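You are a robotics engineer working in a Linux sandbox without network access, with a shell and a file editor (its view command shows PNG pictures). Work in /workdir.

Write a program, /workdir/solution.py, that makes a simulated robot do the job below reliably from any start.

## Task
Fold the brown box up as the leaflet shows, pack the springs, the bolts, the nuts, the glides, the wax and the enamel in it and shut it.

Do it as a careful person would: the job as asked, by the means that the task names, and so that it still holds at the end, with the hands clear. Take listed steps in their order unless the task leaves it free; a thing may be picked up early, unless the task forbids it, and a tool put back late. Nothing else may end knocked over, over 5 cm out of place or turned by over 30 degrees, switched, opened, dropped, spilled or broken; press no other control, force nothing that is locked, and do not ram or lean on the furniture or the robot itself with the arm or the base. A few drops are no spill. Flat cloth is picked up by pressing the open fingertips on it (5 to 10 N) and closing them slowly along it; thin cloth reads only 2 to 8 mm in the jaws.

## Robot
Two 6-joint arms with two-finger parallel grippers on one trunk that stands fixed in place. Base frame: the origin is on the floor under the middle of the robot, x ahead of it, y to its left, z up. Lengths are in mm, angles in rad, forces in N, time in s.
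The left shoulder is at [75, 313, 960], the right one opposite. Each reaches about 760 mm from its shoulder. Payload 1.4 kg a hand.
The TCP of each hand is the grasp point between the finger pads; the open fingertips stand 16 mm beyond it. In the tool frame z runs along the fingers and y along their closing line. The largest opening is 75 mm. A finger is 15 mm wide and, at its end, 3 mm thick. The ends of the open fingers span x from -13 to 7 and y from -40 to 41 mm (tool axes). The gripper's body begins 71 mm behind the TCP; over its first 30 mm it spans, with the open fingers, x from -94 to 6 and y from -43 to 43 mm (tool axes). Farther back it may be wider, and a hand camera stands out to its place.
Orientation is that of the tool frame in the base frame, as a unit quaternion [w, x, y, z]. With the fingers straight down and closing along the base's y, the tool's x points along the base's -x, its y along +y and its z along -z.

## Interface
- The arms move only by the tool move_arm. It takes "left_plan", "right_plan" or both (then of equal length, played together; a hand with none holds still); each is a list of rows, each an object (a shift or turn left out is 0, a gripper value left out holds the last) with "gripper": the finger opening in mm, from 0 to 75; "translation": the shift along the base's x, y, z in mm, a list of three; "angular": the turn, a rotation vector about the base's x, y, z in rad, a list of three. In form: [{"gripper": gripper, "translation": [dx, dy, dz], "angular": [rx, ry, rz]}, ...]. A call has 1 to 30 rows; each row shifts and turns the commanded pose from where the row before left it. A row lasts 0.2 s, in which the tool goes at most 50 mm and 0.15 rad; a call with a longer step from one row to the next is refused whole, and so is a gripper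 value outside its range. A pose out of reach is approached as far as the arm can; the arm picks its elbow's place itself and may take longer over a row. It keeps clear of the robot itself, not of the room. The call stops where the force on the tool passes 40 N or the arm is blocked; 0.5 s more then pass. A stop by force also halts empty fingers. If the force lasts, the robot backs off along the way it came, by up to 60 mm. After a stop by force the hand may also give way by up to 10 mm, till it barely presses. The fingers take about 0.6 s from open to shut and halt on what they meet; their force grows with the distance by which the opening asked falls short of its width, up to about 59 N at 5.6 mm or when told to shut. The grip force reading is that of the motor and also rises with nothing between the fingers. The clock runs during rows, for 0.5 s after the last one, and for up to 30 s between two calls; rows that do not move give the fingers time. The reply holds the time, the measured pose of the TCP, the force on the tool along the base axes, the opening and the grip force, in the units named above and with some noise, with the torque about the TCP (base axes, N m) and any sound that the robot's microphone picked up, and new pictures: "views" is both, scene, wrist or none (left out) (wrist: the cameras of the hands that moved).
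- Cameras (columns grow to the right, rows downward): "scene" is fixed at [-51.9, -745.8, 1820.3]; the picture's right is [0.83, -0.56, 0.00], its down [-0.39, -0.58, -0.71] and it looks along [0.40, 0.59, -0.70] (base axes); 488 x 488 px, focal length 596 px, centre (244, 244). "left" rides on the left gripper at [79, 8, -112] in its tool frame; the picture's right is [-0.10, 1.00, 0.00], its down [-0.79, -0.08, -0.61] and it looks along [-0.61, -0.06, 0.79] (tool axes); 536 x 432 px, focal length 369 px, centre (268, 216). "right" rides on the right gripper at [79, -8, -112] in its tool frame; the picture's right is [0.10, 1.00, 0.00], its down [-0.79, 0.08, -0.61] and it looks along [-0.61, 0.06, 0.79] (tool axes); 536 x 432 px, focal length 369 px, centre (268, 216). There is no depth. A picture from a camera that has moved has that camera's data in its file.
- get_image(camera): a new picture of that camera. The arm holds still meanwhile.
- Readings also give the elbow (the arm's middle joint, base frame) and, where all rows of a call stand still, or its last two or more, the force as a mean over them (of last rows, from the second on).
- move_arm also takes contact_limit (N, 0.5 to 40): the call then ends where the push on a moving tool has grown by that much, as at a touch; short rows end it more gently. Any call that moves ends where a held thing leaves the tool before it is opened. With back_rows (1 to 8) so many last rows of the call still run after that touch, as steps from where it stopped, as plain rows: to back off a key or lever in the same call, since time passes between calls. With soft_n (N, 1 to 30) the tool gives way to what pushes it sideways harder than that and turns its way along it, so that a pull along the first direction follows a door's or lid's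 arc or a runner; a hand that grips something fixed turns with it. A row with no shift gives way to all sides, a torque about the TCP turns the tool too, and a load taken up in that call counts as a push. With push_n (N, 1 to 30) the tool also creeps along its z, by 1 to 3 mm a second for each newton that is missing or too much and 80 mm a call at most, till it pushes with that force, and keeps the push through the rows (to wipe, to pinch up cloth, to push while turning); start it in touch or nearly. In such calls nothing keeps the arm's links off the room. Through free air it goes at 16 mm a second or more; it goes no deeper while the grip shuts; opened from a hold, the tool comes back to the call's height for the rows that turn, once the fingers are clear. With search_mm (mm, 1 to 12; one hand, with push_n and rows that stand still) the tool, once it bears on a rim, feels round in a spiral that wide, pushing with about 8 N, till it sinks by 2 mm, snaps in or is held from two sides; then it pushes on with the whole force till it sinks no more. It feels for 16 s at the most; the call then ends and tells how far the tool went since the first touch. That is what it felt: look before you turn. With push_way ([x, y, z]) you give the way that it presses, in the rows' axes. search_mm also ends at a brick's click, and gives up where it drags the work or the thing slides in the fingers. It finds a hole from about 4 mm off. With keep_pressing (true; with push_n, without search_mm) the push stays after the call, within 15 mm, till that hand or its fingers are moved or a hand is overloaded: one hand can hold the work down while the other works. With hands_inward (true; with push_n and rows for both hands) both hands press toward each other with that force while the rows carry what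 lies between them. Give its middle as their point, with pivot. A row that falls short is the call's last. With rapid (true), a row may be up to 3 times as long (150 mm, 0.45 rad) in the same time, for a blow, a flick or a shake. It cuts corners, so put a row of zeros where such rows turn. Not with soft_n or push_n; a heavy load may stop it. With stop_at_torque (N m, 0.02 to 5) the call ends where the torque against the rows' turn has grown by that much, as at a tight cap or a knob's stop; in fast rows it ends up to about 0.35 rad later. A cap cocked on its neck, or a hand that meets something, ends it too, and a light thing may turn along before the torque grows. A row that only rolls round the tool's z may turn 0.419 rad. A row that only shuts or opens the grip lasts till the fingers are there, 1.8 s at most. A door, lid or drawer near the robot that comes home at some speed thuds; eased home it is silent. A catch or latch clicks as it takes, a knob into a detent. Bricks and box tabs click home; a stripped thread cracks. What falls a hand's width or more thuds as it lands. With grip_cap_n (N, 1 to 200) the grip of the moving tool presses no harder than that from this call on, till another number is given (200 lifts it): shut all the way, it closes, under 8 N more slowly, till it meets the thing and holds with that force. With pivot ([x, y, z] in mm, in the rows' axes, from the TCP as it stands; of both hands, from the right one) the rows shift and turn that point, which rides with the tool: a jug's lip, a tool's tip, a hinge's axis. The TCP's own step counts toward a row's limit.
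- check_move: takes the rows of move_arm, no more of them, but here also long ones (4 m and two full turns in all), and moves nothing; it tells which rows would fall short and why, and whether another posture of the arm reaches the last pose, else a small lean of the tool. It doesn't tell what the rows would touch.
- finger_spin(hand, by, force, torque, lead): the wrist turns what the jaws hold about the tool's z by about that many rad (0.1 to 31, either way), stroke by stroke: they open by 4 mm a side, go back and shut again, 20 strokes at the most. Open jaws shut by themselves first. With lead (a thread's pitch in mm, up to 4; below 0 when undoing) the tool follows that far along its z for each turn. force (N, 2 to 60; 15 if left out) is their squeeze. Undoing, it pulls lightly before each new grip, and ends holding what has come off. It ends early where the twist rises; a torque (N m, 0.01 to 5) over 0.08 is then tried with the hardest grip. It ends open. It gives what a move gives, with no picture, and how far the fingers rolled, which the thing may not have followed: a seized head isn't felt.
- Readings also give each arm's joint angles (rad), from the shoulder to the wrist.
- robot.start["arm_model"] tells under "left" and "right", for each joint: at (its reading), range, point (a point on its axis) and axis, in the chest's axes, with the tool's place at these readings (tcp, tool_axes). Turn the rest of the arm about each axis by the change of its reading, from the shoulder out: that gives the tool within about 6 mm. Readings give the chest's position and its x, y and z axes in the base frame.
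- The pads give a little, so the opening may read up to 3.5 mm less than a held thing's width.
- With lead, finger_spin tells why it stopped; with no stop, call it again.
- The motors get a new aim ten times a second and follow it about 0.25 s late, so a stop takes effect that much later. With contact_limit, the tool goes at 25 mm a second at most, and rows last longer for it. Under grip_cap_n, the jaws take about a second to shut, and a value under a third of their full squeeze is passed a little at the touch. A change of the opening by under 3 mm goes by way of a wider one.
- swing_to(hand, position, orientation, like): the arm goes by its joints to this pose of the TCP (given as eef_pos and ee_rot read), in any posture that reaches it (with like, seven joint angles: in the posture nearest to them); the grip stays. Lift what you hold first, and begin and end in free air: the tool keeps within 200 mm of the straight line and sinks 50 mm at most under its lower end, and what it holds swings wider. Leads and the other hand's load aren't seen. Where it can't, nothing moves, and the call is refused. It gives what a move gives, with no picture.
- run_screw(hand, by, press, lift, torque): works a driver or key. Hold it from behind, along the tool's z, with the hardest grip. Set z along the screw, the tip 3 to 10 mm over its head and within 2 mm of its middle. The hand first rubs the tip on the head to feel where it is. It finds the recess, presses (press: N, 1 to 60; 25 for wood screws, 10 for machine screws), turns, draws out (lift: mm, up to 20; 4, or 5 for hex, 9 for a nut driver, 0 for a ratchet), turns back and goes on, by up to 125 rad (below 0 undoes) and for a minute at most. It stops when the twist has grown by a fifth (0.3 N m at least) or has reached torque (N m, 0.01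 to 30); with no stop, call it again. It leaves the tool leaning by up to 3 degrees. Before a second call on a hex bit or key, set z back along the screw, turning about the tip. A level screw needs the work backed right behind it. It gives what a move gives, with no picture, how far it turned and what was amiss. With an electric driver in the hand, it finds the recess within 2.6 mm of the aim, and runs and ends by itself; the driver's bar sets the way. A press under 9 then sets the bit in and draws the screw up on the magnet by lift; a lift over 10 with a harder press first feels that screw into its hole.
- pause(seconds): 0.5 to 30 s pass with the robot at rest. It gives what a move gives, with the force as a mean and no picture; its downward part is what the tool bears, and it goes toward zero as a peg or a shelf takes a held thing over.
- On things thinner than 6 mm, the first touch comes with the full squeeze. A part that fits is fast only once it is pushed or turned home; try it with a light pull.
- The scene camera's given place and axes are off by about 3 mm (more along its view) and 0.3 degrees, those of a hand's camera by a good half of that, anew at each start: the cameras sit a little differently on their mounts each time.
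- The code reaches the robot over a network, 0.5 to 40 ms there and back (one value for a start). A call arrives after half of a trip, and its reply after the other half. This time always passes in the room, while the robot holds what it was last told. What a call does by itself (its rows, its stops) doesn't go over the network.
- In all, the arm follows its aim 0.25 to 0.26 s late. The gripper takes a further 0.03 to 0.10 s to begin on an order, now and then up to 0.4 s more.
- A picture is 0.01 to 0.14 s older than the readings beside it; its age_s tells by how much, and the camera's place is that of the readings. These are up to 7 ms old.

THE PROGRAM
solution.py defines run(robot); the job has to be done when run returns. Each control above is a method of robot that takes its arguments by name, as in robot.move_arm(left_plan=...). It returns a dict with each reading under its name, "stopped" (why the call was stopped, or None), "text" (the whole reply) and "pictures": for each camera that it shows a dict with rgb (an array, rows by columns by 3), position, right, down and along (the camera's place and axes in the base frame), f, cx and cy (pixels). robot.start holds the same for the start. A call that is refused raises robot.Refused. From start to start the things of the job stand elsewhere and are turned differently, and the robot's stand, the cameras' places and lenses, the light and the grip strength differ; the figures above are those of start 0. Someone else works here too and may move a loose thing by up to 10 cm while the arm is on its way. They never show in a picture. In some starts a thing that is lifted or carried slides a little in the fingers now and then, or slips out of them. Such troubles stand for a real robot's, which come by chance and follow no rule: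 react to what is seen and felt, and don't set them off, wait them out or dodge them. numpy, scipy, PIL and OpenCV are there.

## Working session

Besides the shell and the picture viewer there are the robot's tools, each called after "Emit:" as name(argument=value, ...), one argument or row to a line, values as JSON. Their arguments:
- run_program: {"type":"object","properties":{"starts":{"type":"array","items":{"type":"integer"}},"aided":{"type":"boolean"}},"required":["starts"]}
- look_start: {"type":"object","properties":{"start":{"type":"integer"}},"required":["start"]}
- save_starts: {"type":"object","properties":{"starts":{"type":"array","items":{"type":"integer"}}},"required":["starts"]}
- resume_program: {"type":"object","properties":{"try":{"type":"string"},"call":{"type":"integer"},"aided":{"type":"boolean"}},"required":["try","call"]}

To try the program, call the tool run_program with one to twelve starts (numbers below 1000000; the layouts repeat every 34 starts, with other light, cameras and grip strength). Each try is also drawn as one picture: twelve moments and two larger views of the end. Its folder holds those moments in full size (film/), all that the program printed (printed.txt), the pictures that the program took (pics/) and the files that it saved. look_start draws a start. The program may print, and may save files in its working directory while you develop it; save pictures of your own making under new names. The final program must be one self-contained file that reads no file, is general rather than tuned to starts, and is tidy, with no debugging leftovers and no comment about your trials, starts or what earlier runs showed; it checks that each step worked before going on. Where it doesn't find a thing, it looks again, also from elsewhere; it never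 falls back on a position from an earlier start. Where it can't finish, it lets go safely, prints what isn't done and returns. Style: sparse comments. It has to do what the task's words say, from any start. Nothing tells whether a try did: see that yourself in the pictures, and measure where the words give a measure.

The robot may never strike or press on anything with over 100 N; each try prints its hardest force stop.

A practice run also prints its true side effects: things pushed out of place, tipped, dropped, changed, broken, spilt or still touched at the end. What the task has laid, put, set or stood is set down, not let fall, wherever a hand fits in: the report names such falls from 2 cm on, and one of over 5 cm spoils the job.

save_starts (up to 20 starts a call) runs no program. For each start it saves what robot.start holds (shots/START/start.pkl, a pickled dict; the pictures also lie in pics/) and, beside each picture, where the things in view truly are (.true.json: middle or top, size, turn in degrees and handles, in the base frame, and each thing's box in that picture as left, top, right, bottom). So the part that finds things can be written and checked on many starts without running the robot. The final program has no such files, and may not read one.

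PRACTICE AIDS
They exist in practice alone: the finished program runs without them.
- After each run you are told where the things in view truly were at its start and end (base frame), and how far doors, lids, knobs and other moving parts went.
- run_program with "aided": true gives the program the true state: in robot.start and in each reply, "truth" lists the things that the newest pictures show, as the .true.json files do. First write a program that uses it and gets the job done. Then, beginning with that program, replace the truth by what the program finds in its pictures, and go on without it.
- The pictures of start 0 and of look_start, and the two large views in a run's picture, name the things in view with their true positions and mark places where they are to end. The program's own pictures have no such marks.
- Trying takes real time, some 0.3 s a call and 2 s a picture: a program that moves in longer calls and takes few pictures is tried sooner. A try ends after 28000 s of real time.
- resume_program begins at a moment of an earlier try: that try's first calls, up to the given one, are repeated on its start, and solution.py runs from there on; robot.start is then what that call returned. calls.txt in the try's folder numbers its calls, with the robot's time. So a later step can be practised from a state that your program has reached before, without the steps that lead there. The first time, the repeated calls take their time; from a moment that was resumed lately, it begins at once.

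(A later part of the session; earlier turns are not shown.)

```bash
cd /workdir/dev; ls; cat b.sh; wc -l *.py | tail -50; cat pack.py
```

```text
aided.py
b.sh
bench.py
box.py
build.sh
c52.pkl
c52.py
cache52.py
cal_004_start1.pkl
cal_004_start11.pkl
cals.py
d1.py
d2.py
d3.py
d4.py
d5.py
debug.py
dry.py
exp1.py
exp2.py
exp3.py
exp4.py
exp5.py
exp6.py
exp7.py
exp8.py
exp9.py
exp_cal.py
exp_grip.py
eyes.py
fit0.py
fold1.py
hand.py
harness.py
items.py
kin.py
lib.py
main.py
mkstate.py
mock.py
mont.py
old
p.sh
pack.py
plan.py
raw.py
rect.py
rig0.py
rig1.py
rig2.py
rig3.py
rigmod.py
see.py
state.py
steps.py
t1.py
t10.py
t11.py
t12.py
t13.py
t14.py
t15.py
t16.py
t17.py
t18.py
t19.py
t2.py
t20.py
t21.py
t22.py
t23.py
t24.py
t25.py
t3.py
t4.py
t5.py
t6.py
t7.py
t8.py
t9.py
tools.py
truthitems.py
v.py
#!/bin/bash
cd /workdir/dev; python3 mkstate.py "$@"; ./build.sh kin.py state.py rig3.py box.py see.py items.py eyes.py plan.py bench.py pack.py debug.py main.py harness.py
    24 hand.py
    57 harness.py
   188 items.py
    79 kin.py
    40 lib.py
    22 main.py
     6 mkstate.py
    31 mock.py
    14 mont.py
   343 pack.py
    92 plan.py
    16 raw.py
    16 rect.py
    40 rig0.py
   128 rig1.py
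   163 rig2.py
   214 rig3.py
   181 rigmod.py
   295 see.py
     2 state.py
   461 steps.py
    19 t1.py
     5 t10.py
    22 t11.py
    12 t12.py
     9 t13.py
    20 t14.py
    17 t15.py
     9 t16.py
    13 t17.py
    15 t18.py
    10 t19.py
    38 t2.py
    15 t20.py
    14 t21.py
    18 t22.py
    30 t23.py
     8 t24.py
    13 t25.py
    20 t3.py
    36 t4.py
    21 t5.py
    26 t6.py
    40 t7.py
     4 t8.py
    21 t9.py
    25 tools.py
    14 truthitems.py
     5 v.py
  4039 total


# where each item goes if the hand can get there: x, y and turn in the box
SLOTS = {'springs': (52, 20, 90), 'bolts': (-54, 47, 0), 'nuts': (1, 50, 90), 'glides': (-54, -3, 0), 'wax': (12, -55, 0), 'enamel': (-50, -58, 0)}
ROOM = vec(-84, -78, 0), vec(84, 72, 46)
FINGER_RIM = SKIN.reshape(-1, 5, 2, 3)[::2, ::4].reshape(-1, 3)
PAD = vec(-2, 0, 11)


def fingers(grip):
    rim = FINGER_RIM + (0, grip / 2, 0)
    return np.r_[rim, rim * (1, -1, 1)]


def fits_in(item):
    """Whether an item in the box's frame leaves room for the lid, its wings and its flap."""
    skin = item.skin()
    return (skin.min(0) > ROOM[0] - (8, 11, 20)).all() and (skin.max(0) < ROOM[1] + (8, 7, 5)).all()


class Tray:
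    """The open box and what lies in it as a map of heights, and the places in it for a held item."""

    def __init__(self, rig, item, packed, margin=3):
        self.rig, self.name, self.on_edge, self.known = rig, item.name, item.tilt() > 60, {}
        x, y = np.mgrid[-250:250, -250:250]
        self.height = np.where((abs(x) > 94) | (y > 83) | (y < -86) & (abs(x) > 36), 59, 3).astype(np.float32)
        self.booked = np.zeros_like(self.height)
        for other, (x, y, deg) in SLOTS.items():
            if other in packed:
                self.paint(self.height, packed[other], packed[other].skin()[:, 2].max(), margin)
                self.paint(self.booked, packed[other], .7, margin + 4)
            elif other != item.name:
                self.paint(self.booked, Item(other, vec(x, y, 0), swivel(UP, deg)), 1, 4)

    def paint(self, plane, item, value, margin):
        hull = cv2.convexHull(np.rint(item.skin()[:, 1::-1] + 250).astype(np.int32))
        mask = cv2.dilate(cv2.fillConvexPoly(np.zeros(plane.shape, np.uint8), hull, 1), cv2.getStructuringElement(cv2.MORPH_ELLIPSE, (2 * margin + 1,) * 2))
        np.maximum(plane, mask * np.float32(value), out=plane)

    def under(self, plane, spots, points):
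        i, j = [np.rint(a[:, :2]).astype(int) @ (500, 1) for a in (spots + 250, points.clip(-160, 160))]
        return plane.ravel()[i[:, None] + j]

    def place(self, s, held, width):
        """The cost and the hand's way of the best place for an item held as given in tool axes, or None."""
        key = s, width, *np.rint(np.r_[held.c / 3, abs(held.R[:, 2]) * 12, held.R[0, 2] * held.R[2, 2] * 12, abs(held.R[1, 0]) * (not is_round(held.name))])
            self.known[key] = self.search(s, held, width)

    def search(self, s, held, width):
        best = (45, None)
        for pitch in sorted(range(-42, 43, 7), key=lambda deg: held.out_of(0, DOWN @ ry(np.radians(deg))).tilt()):
            R = DOWN @ ry(np.radians(pitch))
            item = held.out_of(0, R)
            tilt, fall = item.tilt(), item.c[2] - item.toppled().c[2]
            price = abs(pitch) / 25 + (tilt / 5 + fall / 4 if tilt < 48 and fall < 14 else 22 if tilt > 80 and self.on_edge else 99)
            for yaw in range(0, 360, 15) if price < best[0] else ():
                best = min(best, self.at_turn(s, held, width, swivel(UP, yaw) @ R, price), key=lambda b: b[0])
        return best if best[1] else None

    def at_turn(self, s, held, width, R, price):
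        rig, item = self.rig, held.out_of(0, R)
        foot = vec(*item.c[:2], item.skin()[:, 2].min())
        flat = item.toppled().skin() - foot
        body, hand = np.r_[item.skin()[::2] - foot, flat], np.r_[fingers(width + 12), PALM] @ R.T - foot
        low, high = (ROOM[0] - body.min(0))[:2], (ROOM[1] - body.max(0))[:2]
        corners = grid(*[np.linspace(a, b, 3) for a, b in zip(low, high)], (3,))
        margin = vec(*[ik(s, rig.F @ (p - foot) + rig.o, rig.F @ R)[1] for p in corners]).reshape(3, 3)
        if margin.max() < .1:
            return 99, None
        spots = grid(*[np.linspace(a, b, 25) for a, b in zip(low, high)], (0,))
        blend = np.maximum(0, 1 - abs(np.linspace(0, 2, 25)[:, None] - np.arange(3)))
        margin = (blend @ margin @ blend.T).ravel()
        below = self.under(self.height, spots, body)
        spots[:, 2] = below.max(1)
        borne = (below > spots[:, 2:] - 2).mean(1)
        lift = np.maximum((self.under(self.height, spots, hand) - hand[:, 2]).max(1) - spots[:, 2], 0)
        cost = price + np.linalg.norm(spots[:, :2] - SLOTS[self.name][:2], axis=1) / 20 + lift + np.maximum(.25 - margin, 0) * 30
        cost += np.where(spots[:, 2] > 4, 20 * (1.35 - borne), 10 * self.under(self.booked, spots, body).mean(1))
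        cost += 99 * ((margin < .1) | (lift > 6) | (borne < .75) | (spots[:, 2] + flat[:, 2].max() > ROOM[1][2]))
        k = cost.argmin()
        return cost[k], Way(spots[k] + UP * lift[k] - foot, R, at=(0, 0, 0))


def in_hand(item, w, axis):
    """An item in tool axes, once the jaws have centred it and squared its given axis with them."""
    held = item.into(w.tcp(), w.R)
    a = w.R.T @ axis
    square = turn(np.cross(a, (0, 1, 0)) * np.sign(a[1]))
    return Item(item.name, held.c * (1, 0, 1), square @ held.R)


def grasps(item, height_under):
    """Ways of putting the open fingers round an item: cost, way, the item's axis between them and its width."""
    k = abs(item.R[2]).argmax()
    if is_round(item.name):
        axes = [(item.R @ level(deg), item.half[0]) for deg in range(0, 360, 20)] + [(item.R[:, 2] * m, item.half[2]) for m in (1, -1)]
    else:
        axes = [(item.R[:, j] * m, item.half[j]) for j in range(3) for m in (1, -1)]
    for axis, half in axes:
        if half > 31 or abs(axis[2]) > .65:
            continue
        lean = np.degrees(np.arcsin(abs(axis[2])))
        for follow in (1, .5) if lean > 8 else (0,):
            y = unit(axis * (1, 1, follow))
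            upright = aim(y * y[2] - UP, np.cross(UP, y))
            for pitch in (0, -14, 14, -26, 26, -34, 34, -41, 41):
                for spare in (13, 8):
                    w = Way(item.c, upright @ ry(np.radians(pitch)), min(75, 2 * (half + spare)), at=PAD)
                    P = np.r_[fingers(w.grip), fingers(2 * half)] @ w.R.T + w.tcp()
                    lift = max(0, (height_under(P) + 3 - P[:, 2]).max() / -upright[2, 2])
                    if lift < (item.half[2] - 1 if k == 2 else 6):
                        cost = lift * .8 + abs(pitch) / 12 + lean * (1.2 - follow) / 4 + (13 - w.grip / 2 + half) * .7
                        yield cost, w.by(-upright[:, 2] * lift), axis, 2 * half


def backed(w, mm):
    return w.by(-w.R[:, 2] * mm)


def raised(w, mm):
    """The way moved up, square to its closing line."""
    return w.by(unit(UP - w.R[:, 1] * w.R[2, 1]) * mm)


class Packer(Bench):
    carrier = None

    def height_under(self, P):
        return ground(P @ self.rig.F.T + self.rig.o, self.board) - self.rig.o[2]

    def standing(self):
        return {name: frame for name, frame in self.shape().items() if name.split()[0] in ('near', 'far', 'front', 'top', 'inner') and 'wing' not in name}

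    def choose(self, name, tray, keep=None):
        """The best grasp from which the item can also be put in the box: hand, way, axis and width. keep is a grasp to stay near."""
        rig, item = self.rig, self.loose[name].into(self.rig.o, self.rig.F)
        planner, walls, best = self.planner(name), self.standing(), (60, None)
        options = [(cost + (np.linalg.norm(log(w.R @ keep[1].R.T)) * 8 + 9 * (s != keep[0]) if keep else 0), s, w, axis, width)
                   for cost, w, axis, width in grasps(item, self.height_under) for s in SIGN if ik(s, rig.F @ w.tcp() + rig.o, rig.F @ w.R)[1] > 0]
        for cost, s, w, axis, width in sorted(options, key=lambda o: o[0]):
            if cost + 1 > best[0] or best[1] and len(tray.known) > 6:
                break
            room = planner.rate(s, [(w, walls), (backed(w, 40).but(grip=75), walls), (backed(w, 90).but(grip=75), walls)])[0]
            room = min(room, panel_gap(fingers(w.grip) @ w.R.T + w.tcp(), walls) - 3)
            cost += max(0, 12 - room) * .7
            if room > 0 and cost + 1 < best[0]:
                place = tray.place(s, in_hand(item, w, axis), width)
                if place and cost + place[0] < best[0]:
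                    best = cost + place[0], (s, w, axis, width)
                    note = f'cost {cost:.1f}+{place[0]:.1f} room {room:.0f}'  #D
        if best[1]: print('  choose', name, best[1][0], note, 'z', best[1][1].R[:, 2] * 57, 'x', best[1][1].R[:, 0], best[1][1].grip, best[1][3])  #D
        return best[1]

    def screens(self):
        """The upper halves of the walls, which may hide items."""
        walls = [np.c_[PARTS[name][3], np.zeros(len(PARTS[name][3]))] @ Q.T + t for name, (Q, t) in self.standing().items()]
        return [np.maximum(P, (-1e3, -1e3, 27)) @ self.rig.F.T + self.rig.o for P in walls if P[:, 2].max() > 27]

    def spot(self, name, view):
        """Notes where a view shows an item, if it does."""
        item = find_item(name, [view], self.board, self.loose[name])
        report_item(self, name, item, 'spot')  #D
        self.loose[name] = item or self.loose[name]
        return item

    def glance(self, name, s):
        self.rig.snap([s], 'wrist')
        return self.spot(name, Shot(self.rig, s).view(self.rig.cal[s], screens=self.screens()))

    def peer(self, name, place, roll=0, tilt=0):
        """Looks for an item at a place with the nearer hand."""
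        rig = self.rig
        s = 'left' if (rig.F @ place + rig.o)[1] > 0 else 'right'
        shot = self.look_at(s, place, roll, tilt, (-35, 0, 128))
        return shot and self.spot(name, shot.view(rig.cal[s], screens=self.screens()))

    def locate(self, name):
        """Looks for an item where it was, then over the whole bench."""
        rig, known = self.rig, self.loose[name]
        if known and any(self.peer(name, known.into(rig.o, rig.F).c, roll, tilt) for roll, tilt in ((30, 0), (-40, 10))):
            return
        for s in SIGN:
            self.park(s)
        rig.snap(SIGN, 'scene')
        if self.spot(name, self.scene_view(self.screens())):
            self.peer(name, self.loose[name].into(rig.o, rig.F).c)
            return
        places = grid((-170, 0, 170), (440, 260, 80, -100, -280, -460, -620), (0,))
        start = known.into(rig.o, rig.F).c if known else vec(0, 0, 0)
        if not any(self.peer(name, place) for place in sorted(places, key=lambda p: np.linalg.norm(p - start))):
            raise Trouble(f'the {name} cannot be found')

    def lower(self, s, w, height):
        """Comes down on w in short steps; gives the height at which something bore the hand, or 0."""
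        rig = self.rig
        free = rig.push(s)[2]
        for h in np.arange(0, height - 2, 6)[::-1]:
            ok = rig.go({s: raised(w, h)}, step=6, rest=2)
            above = rig.here(s, w.at, True).p[2] - w.p[2]
            rig.show(f'lower {h} free {free:.1f}', s)  #D
            if not ok or free - rig.push(s)[2] > 7 and above > h + 1:
                return max(above, 0)
        return 0

    def nudge(self, name):
        """Drags an item that cannot be gripped where it lies toward the middle of an arm's reach."""
        rig, item = self.rig, self.loose[name].into(self.rig.o, self.rig.F)
        s = 'left' if self.loose[name].c[1] > 0 else 'right'
        planner, walls, bearing = self.planner(name), self.standing(), self.bearing(s, item.c)
        hand = fingers(0)

        def options():
            for course in range(0, 360, 30):
                d = level(bearing + course)
                swept = (item.skin()[::3] + np.arange(0, 101, 20)[:, None, None] * d).reshape(-1, 3)
                x, y, _ = rig.F @ (item.c + d * 90) + rig.o - (60, 300 * SIGN[s], 0)
                cost = abs(np.hypot(x, y) - 380) / 10 + max(0, 220 - x) / 5
                cost += 20 * ((self.height_under(swept) - swept[:, 2]).max() > 8 and item.tilt() < 5)
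                cost += 20 * (min([other.gaps(swept).min() for other in planner.items] + [panel_gap(swept, walls)]) < 4)
                for tilt in (0, 20, -20, 30, -30, 38, 44):
                    for roll in (0, -50, 50, -95, 95):
                        R = swivel(np.cross(level(bearing), UP), tilt) @ aim(-UP, level(bearing + 180 + roll))

                        def way(mm, R=R, d=d):
                            P = (hand - TIP) @ R.T + (*(item.c + d * mm)[:2], 0)
                            return Way((*(item.c + d * mm)[:2], (np.maximum(self.height_under(P), self.height_under(P + d * 10)) + 3 - P[:, 2]).max()), R, 0)
                        first = next(mm for mm in range(-20, -140, -5) if item.gaps(hand @ R.T + way(mm).tcp()).min() > 7 or mm < -130)
                        if first > -90:
                            yield cost + abs(tilt) / 6, s, [(way(first), walls), (way(first).by(UP * 90), walls), (way(first + 100), walls)], (way, first)
        found = planner.best(options())
        if not found or found[0][1] < 0:
            raise Trouble(f'the {name} cannot be reached')
        way, first = found[0][-1]
        print('  nudge', name, found[0][:3], way(first).p, way(first + 100).p, way(0).R[:, 2] * 57, way(0).R[:, 0])  #D
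        self.park(OTHER[s])
        self.travel(s, way(first), grip_cap_n=10)
        rig.reach(s, way(first).by(UP * 30), tol=2, step=20)
        if self.lower(s, way(first), 30) < 5:
            for mm in range(first + 25, first + 101, 25):
                rig.go({s: [way(k) for k in (mm - 17, mm - 8, mm)]}, step=5, rest=1)
                rig.show('drag', s)  #D
                if np.linalg.norm(rig.here(s).p - way(mm).p) > 16:
                    break
        now = rig.here(s)
        rig.go({s: [now.by(unit(way(first).p - way(0).p) * 8), now.by(unit(way(first).p - way(0).p) * 8 + UP * 40)]}, step=10)
        self.loose[name] = Item(name, item.c + (now.p - way(first).p) * (.8, .8, 0), item.R).out_of(rig.o, rig.F)

    def pick(self, name, tray):
        """Grips an item and lifts it; gives the hand, the item in its axes and the width, or None."""
        rig, choice = self.rig, self.choose(name, tray)
        if not choice:
            return self.nudge(name)
        for back in (90, 40):
            for _ in range(3):
                s, w, axis, width = choice
                look = backed(w, back).but(grip=75)
                if np.linalg.norm(log(rig.here(s).R @ w.R.T)) > .3 or np.linalg.norm(rig.here(s, w.at).p - look.p) > 70:
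                    self.park(OTHER[s])
                    self.travel(s, backed(w, 90).but(grip=75), grip_cap_n=25)
                rig.go({s: look}, step=20, rest=3)
                if not self.glance(name, s) and back == 90 and not self.peer(name, w.p):
                    return
                choice = self.choose(name, tray, choice)
                if not choice:
                    return
                if choice[0] == s and np.linalg.norm(choice[1].p - w.p) < 12 and np.linalg.norm(log(choice[1].R @ w.R.T)) < .3:
                    break
        s, w, axis, width = choice
        rig.reach(s, raised(w, 24), tol=1.5, step=15, grip_cap_n=25)
        above = self.lower(s, w, 24)
        if above < 5:
            shut = raised(w, above + (above > 0)).but(grip=0)
            held = in_hand(self.loose[name].into(rig.o, rig.F), rig.here(s), axis)
            rig.go({s: shut}, rest=7)
            print('  grip', name, rig.last[s + '_grip_width'], width)  #D
            if -6 < rig.last[s + '_grip_width'] - width < 5:
                self.carrier = s
                if rig.go({s: [raised(shut, 30), backed(raised(shut, 30), 45)]}, step=10) and rig.last[s + '_grip_width'] > width - 6:
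                    return s, held, width
                return self.set_down()
        self.let_go(s, w.grip)

    def let_go(self, s, grip):
        rig = self.rig
        now = rig.here(s, loaded=True)
        rig.go({s: now}, step=4)
        rig.go({s: now.but(grip=min(grip, 75))}, rest=4)
        clear = raised(now, 30)
        clear = clear.by(UP * max(0, 70 - clear.p[2]))
        rig.go({s: [raised(now, 10), raised(now, 30), clear, backed(clear, 15).but(grip=75)]}, step=12, rest=3)
        self.carrier = None

    def set_down(self):
        """Lowers what a hand still carries onto whatever is under it."""
        rig, s = self.rig, self.carrier
        now = rig.here(s)
        if rig.last[s + '_grip_width'] > 8:
            self.lower(s, raised(now, -now.p[2] - 8), now.p[2] + 8)
        self.let_go(s, rig.last[s + '_grip_width'] + 12)

    def put(self, name, s, held, width, tray):
        """Sets the held item down in the box. Where it lands on another's edge, it tries again with more room."""
        rig, placed = self.rig, tray.place(s, held, width)
        for margin in (7, 11, None):
            if not placed:
                break
            w = placed[1]
            hang = max(((TIP - held.skin()) @ R[2]).max() for R in (rig.here(s).R, w.R))
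            if not self.travel(s, w, height=75 + hang, rest=2):
                break
            self.look(s)
            if not rig.reach(s, raised(w, 26), tol=1.5, step=15) or rig.last[s + '_grip_width'] < width - 6:
                break
            placed = self.lower(s, w, 26) > 9 and margin and Tray(rig, self.loose[name], self.packed, margin).place(s, held, width)
            if not placed:
                self.carrier = None
        now = rig.here(s, loaded=True)
        self.loose[name] = held.out_of(now.tcp(), now.R).toppled().out_of(rig.o, rig.F)
        report_item(self, name, self.loose[name], 'put')  #D
        if self.carrier:
            self.set_down()
        else:
            self.let_go(s, width + 12)

    def pack(self, name):
        rig, seen = self.rig, False
        for _ in range(8):
            if not seen:
                self.locate(name)
            item = self.loose[name].into(rig.o, rig.F)
            if fits_in(item):
                self.packed[name] = item
                del self.loose[name]
                return
            tray = Tray(rig, item, self.packed)
            got = self.pick(name, tray)
            if got:
                self.put(name, *got, tray)
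            seen = got and self.glance(name, got[0])
        raise Trouble(f'the {name} did not go into the box')
```

```bash
cd /workdir/dev; cat bench.py; cat main.py; cat harness.py; cat debug.py
```

```text
# where each hand's camera looks at the flat blank (x, y), with the hand's roll and tilt
SURVEY = {'left': ((0, 110, 0, 0), (-30, 100, 80, 0), (20, 10, 45, 15), (-40, -20, 0, 30), (30, 130, -45, 10), (-10, 60, -90, 0), (0, 200, -60, 20), (-90, 280, 0, 0), (70, 290, 0, 0)),
          'right': ((0, -270, 0, 0), (-30, -250, -80, 0), (20, -120, -45, 15), (-40, -40, 0, 30), (30, -280, 45, 10), (-10, -170, 90, 0), (0, -370, 60, 20), (-90, -440, 0, 0), (70, -450, 0, 0))}


class Bench:
    """What is known of the box and the items, how the hands get about, and how they look."""

    def __init__(self, robot):
        self.rig = Rig(robot)
        self.rig.o = vec(0, 0, BOARD_TOP)
        self.board, self.scene = None, camera_pose(robot.start['pictures']['scene'])
        self.angle, self.latched = dict(FLAT), set()
        self.loose, self.packed = {}, {}

    def planner(self, without=None):
        items = {**{name: item.into(self.rig.o, self.rig.F) for name, item in self.loose.items() if item}, **self.packed}
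        return Planner(self.rig, self.board[0], [item for name, item in items.items() if name != without])

    def shape(self, **changes):
        return frames({**self.angle, **changes})

    def bearing(self, s, spot):
        away = self.rig.F.T @ (self.rig.F @ spot + self.rig.o - (60, 300 * SIGN[s], 0))
        return np.degrees(np.arctan2(away[1], away[0]))

    def rest_way(self, s, back=0):
        p = self.rig.F.T @ (vec(300 - back, (500 + back) * SIGN[s], 930 + back) - self.rig.o)
        return Way(p, self.rig.F.T @ DOWN)

    def parked(self, s):
        return np.linalg.norm(self.rig.here(s).p - self.rest_way(s).p) < 25

    def park(self, s):
        if not self.parked(s):
            self.travel(s, self.rest_way(s))

    def aside(self, s, w):
        """The same pose, moved toward the arm's own side of the table."""
        rig = self.rig
        p = rig.F @ w.p + rig.o - (60, 300 * SIGN[s], 0)
        shift = SIGN[s] * np.clip(-SIGN[s] * p[1] - 40, 0, 150)
        yaw = np.arctan2(p[1] + shift, p[0]) - np.arctan2(p[1], p[0])
        return w.but(p=w.p + rig.F[1] * shift, R=rz(yaw) @ w.R)

    def travel(self, s, w, height=100, **kw):
        """Up, across (by the arm's own side if the other arm is in the way) and on to a pose above w."""
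        rig = self.rig
        now = rig.here(s)
        start = now.by(UP * max(0, height - now.p[2]))
        end = w.slack().but(p=w.tcp() + w.R @ TIP, at=TIP)
        end = end.by(UP * max(0, height - end.p[2]))
        for a, b in ((start, end), (self.aside(s, start), self.aside(s, end))):
            q0, q1 = rig.joints(s, a)[0], rig.joints(s, b)[0]
            n = int(abs(q1 - q0).max() / .25) + 1
            ways = [start, a]
            for k in range(1, n):
                p, R = fk(s, q0 + (q1 - q0) * k / n)
                p = rig.F.T @ (p + R @ TIP - rig.o)
                ways.append(Way((*p[:2], a.p[2] + (b.p[2] - a.p[2]) * k / n), rig.F.T @ R, w.grip))
            ways += [b, end]
            gaps = [ball_gap(arm_balls(s, rig.joints(s, v, 1)[0]), rig.balls(OTHER[s])) for v in ways]
            if min(gaps) > min(gaps[0], gaps[-1], 60) - 2:
                break
        return rig.go({s: [v for v, u in zip(ways, ways[1:] + [None]) if v is not u]}, **kw)

    def scene_view(self, screens=()):
        return View(self.rig.last['pictures']['scene'], *self.scene, (1, .05), [self.rig.balls(s) for s in SIGN], screens)

    def look_at(self, s, spot, roll=0, tilt=0, at=(-18, 0, 139)):
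        """Takes a hand's camera to where it sees a spot, as near to the given roll and tilt as it can, for a picture."""
        bearing, placed = self.bearing(s, spot), self.shape()
        options = []
        for lean in (-20, 0, 10, 20, 30, 40):
            for more in (0, -30, 30, -60, 60, -90, 90):
                R = swivel(np.cross(level(bearing), UP), lean) @ aim(-UP, level(bearing + 180 + roll + more))
                w = Way(spot, R, 75, at=at)
                w = Way(w.tcp() + R @ TIP, R, 75)
                w = w.by(UP * max(0, 100 - w.p[2]))
                options.append((abs(lean - tilt) / 8 + abs(more) / 20, s, [(w, placed)], w))
        for *_, w in self.planner().best(options)[:1]:
            self.park(OTHER[s])
            if self.travel(s, w, rest=4, views='wrist'):
                return Shot(self.rig, s)

    def survey(self):
        """Finds the blank, calibrates the cameras and the arms on it, and finds the items."""
        rig, found = self.rig, None
        for back in (0, 60, 120):
            for s in SIGN:
                self.travel(s, self.rest_way(s, back).but(grip=75))
            rig.snap(SIGN, 'scene')
            views = [self.scene_view()]
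            found = find_blank(views[0])
            if found:
                break
        else:
            raise Trouble('the blank is not to be seen')
        self.board = rig.o, rig.F = found
        self.scene = views[0].c, views[0].R
        for s in SIGN:
            for shift in (0, 25, -25):
                shots = [self.look_at(s, vec(x + shift, y - abs(shift) * SIGN[s], 0), roll, tilt) for x, y, roll, tilt in SURVEY[s]]
                shots = [shot for shot in shots if shot]
                x, agree = calibrate(shots, *found)
                if agree >= 6:
                    break
            else:
                raise Trouble(f'the {s} camera does not make out the blank')
            rig.cal[s] = x
            views += [shot.view(x) for shot in shots[-4:]]
            self.park(s)
        self.loose = {name: find_item(name, views, self.board) for name in ITEMS}

    def look(self, s, loose={}):
        """Updates the box's place and crease angles from the cameras, trusting that of hand s most."""
        rig = self.rig
        hands = [s] + [OTHER[s]] * (not self.parked(OTHER[s]))
        rig.snap(hands, 'both')
        views = [Shot(rig, hand, hand != s).view(rig.cal[hand], (.4, .12) if hand == s else (1.5, .4)) for hand in hands] + [self.scene_view()]
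        free = [name for name, deg in self.angle.items() if abs(deg) > 5 and name not in self.latched]
        for stray in (7, 20):
            seen = Sighting(views, rig.o, rig.F, self.angle, loose, free, stray)
            if seen.points > 40:
                rig.o, rig.F, self.angle = seen.o, seen.F, seen.angle
                report(self, seen, loose)  #D
                return
        raise Trouble('the box is not to be made out')


def run(robot):
    job = Packer(robot)
    begin(job)
    job.survey()
    for name, item in job.loose.items():
        report_item(job, name, item, 'survey')
    for name in ITEMS:
        print('==', name, robot.n, round(job.rig.last['time']))
        try:
            job.pack(name)
        except Trouble as e:
            print('!!', name, e)
            if job.carrier:
                job.set_down()
    for s in SIGN:
        job.park(s)
    job.look('left')
    for name, item in job.packed.items():
        report_item(job, name, item.out_of(job.rig.o, job.rig.F), 'end')
    print('== end', robot.n, round(job.rig.last['time']))


import pickle as _pk


class _Logged:
    def __init__(self, robot):
        self._r = robot
        self.start = robot.start
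        self.Refused = robot.Refused
        self._f = open('log.pkl', 'wb')
        self.n = 0
        self.truth = {}
        if STATE: self.n, self.truth = STATE['n'], STATE['truth']
        self._note('start', {}, robot.start)

    def _note(self, name, kw, out):
        o = dict(out)
        o['pictures'] = {c: {**{k: v for k, v in p.items() if k != 'rgb'}, 'png': cv2.imencode('.png', p['rgb'])[1]}
                         for c, p in out.get('pictures', {}).items()}
        self.last_truth = out.get('truth', []) or []
        for t in self.last_truth:
            self.truth[t['name'].replace('brown box ', '')] = t
        _pk.dump((self.n, name, kw, o), self._f)
        self._f.flush()
        for k in out:
            if 'sound' in k or 'heard' in k: print('   HEARD', self.n, k, out[k])

    def mark(self, label, **data):
        _pk.dump((self.n, 'mark', dict(label=label, **data), {}), self._f)
        self._f.flush()

    def __getattr__(self, name):
        fn = getattr(self._r, name)

        def call(**kw):
            out = fn(**kw)
            self.n += 1
            self._note(name, kw, out)
            return out
        return call


_run = run


def run(robot):
    import sys, traceback
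    np.set_printoptions(precision=1, suppress=True, linewidth=200)
    out, sys.stdout = sys.stdout, open('out.txt', 'w', buffering=1)
    try:
        _run(_Logged(robot))
    except Exception:
        traceback.print_exc(file=sys.stdout)
        print(traceback.format_exc()[-300:], file=out)
    sys.stdout = out
    print(' '.join(l.strip()[:70] for l in open('out.txt') if l.startswith('!!') or l.startswith('Not done'))[-300:])


TN = {'near': 'right side', 'far': 'left side', 'front': 'front wall', 'top': 'wall top', 'inner': 'inner wall', 'back': 'back wall', 'lid': 'lid', 'flap': 'lid flap',
      'near wing': 'right lid wing', 'far wing': 'left lid wing', **{f'{a} {e} ear': f'{b} {e} ear' for a, b in (('near', 'right'), ('far', 'left')) for e in ('front', 'back')}}
DEV = {'o': None, 'was': {}}


def true_box(job):
    b = job.rig.robot.truth.get('brown box')
    return b and (vec(*b['centre'][:2], 751), rz(np.radians(b['yaw'] + 180)))


def report(job, seen, loose):
    r = job.rig.robot
    if not r.truth:
        print(r.n, f'look {seen.points:.0f}', job.rig.o[:2], {k: f'{seen.angle[k]:.0f} s{seen.support[k]:.0f}' for k in loose})
        return
    O, F = true_box(job)
    T = {k: r.truth[n]['now'] for k, n in TN.items() if n in r.truth}
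    moved, err = O - DEV['O'], (job.rig.o - job.board[0]) - (O - DEV['O'])
    print(r.n, f'look {seen.points:.0f} moved', moved[:2], 'err', err[:2], f'{np.degrees(log(job.rig.F @ job.board[1].T @ DEV["F"] @ F.T)[2]):.1f} tilt {r.truth["brown box"]["tilt"]}',
          {k: f'{seen.angle[k]:.0f}/{T.get(k)} s{seen.support[k]:.0f}' for k in loose},
          'OFF', {k: f'{seen.angle[k]:.0f}/{v}' for k, v in T.items() if k not in loose and abs(seen.angle[k] - v) > 4},
          'NEW', {k: v for k, v in T.items() if k not in loose and abs(v - DEV['was'].get(k, 0)) > 3})
    DEV['was'].update({k: v for k, v in T.items() if k in loose or abs(v - DEV['was'].get(k, 0)) > 3})


def report_item(job, name, item, label=''):
    r = job.rig.robot
    t = r.truth.get(name)
    if item is None or not t or 'O' not in DEV:
        print(r.n, label, name, item and item.c, t and t['centre'])
        return
    own = item.into(*job.board)
    c = DEV['F'].T @ (vec(*t['centre']) - DEV['O'])
    yaw = (np.degrees(np.arctan2(own.R[1, 0], own.R[0, 0]) + log(DEV['F'])[2]) - t['yaw'] + 90) % 180 - 90
    print(r.n, label, name, 'true', c, 'err', own.c - c, f'yaw {yaw * (not is_round(name)):.0f} tilt {item.tilt():.0f}/{t["tilt"]}')


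def begin(job):
    if job.rig.robot.truth:
        DEV['O'], DEV['F'] = true_box(job)
```

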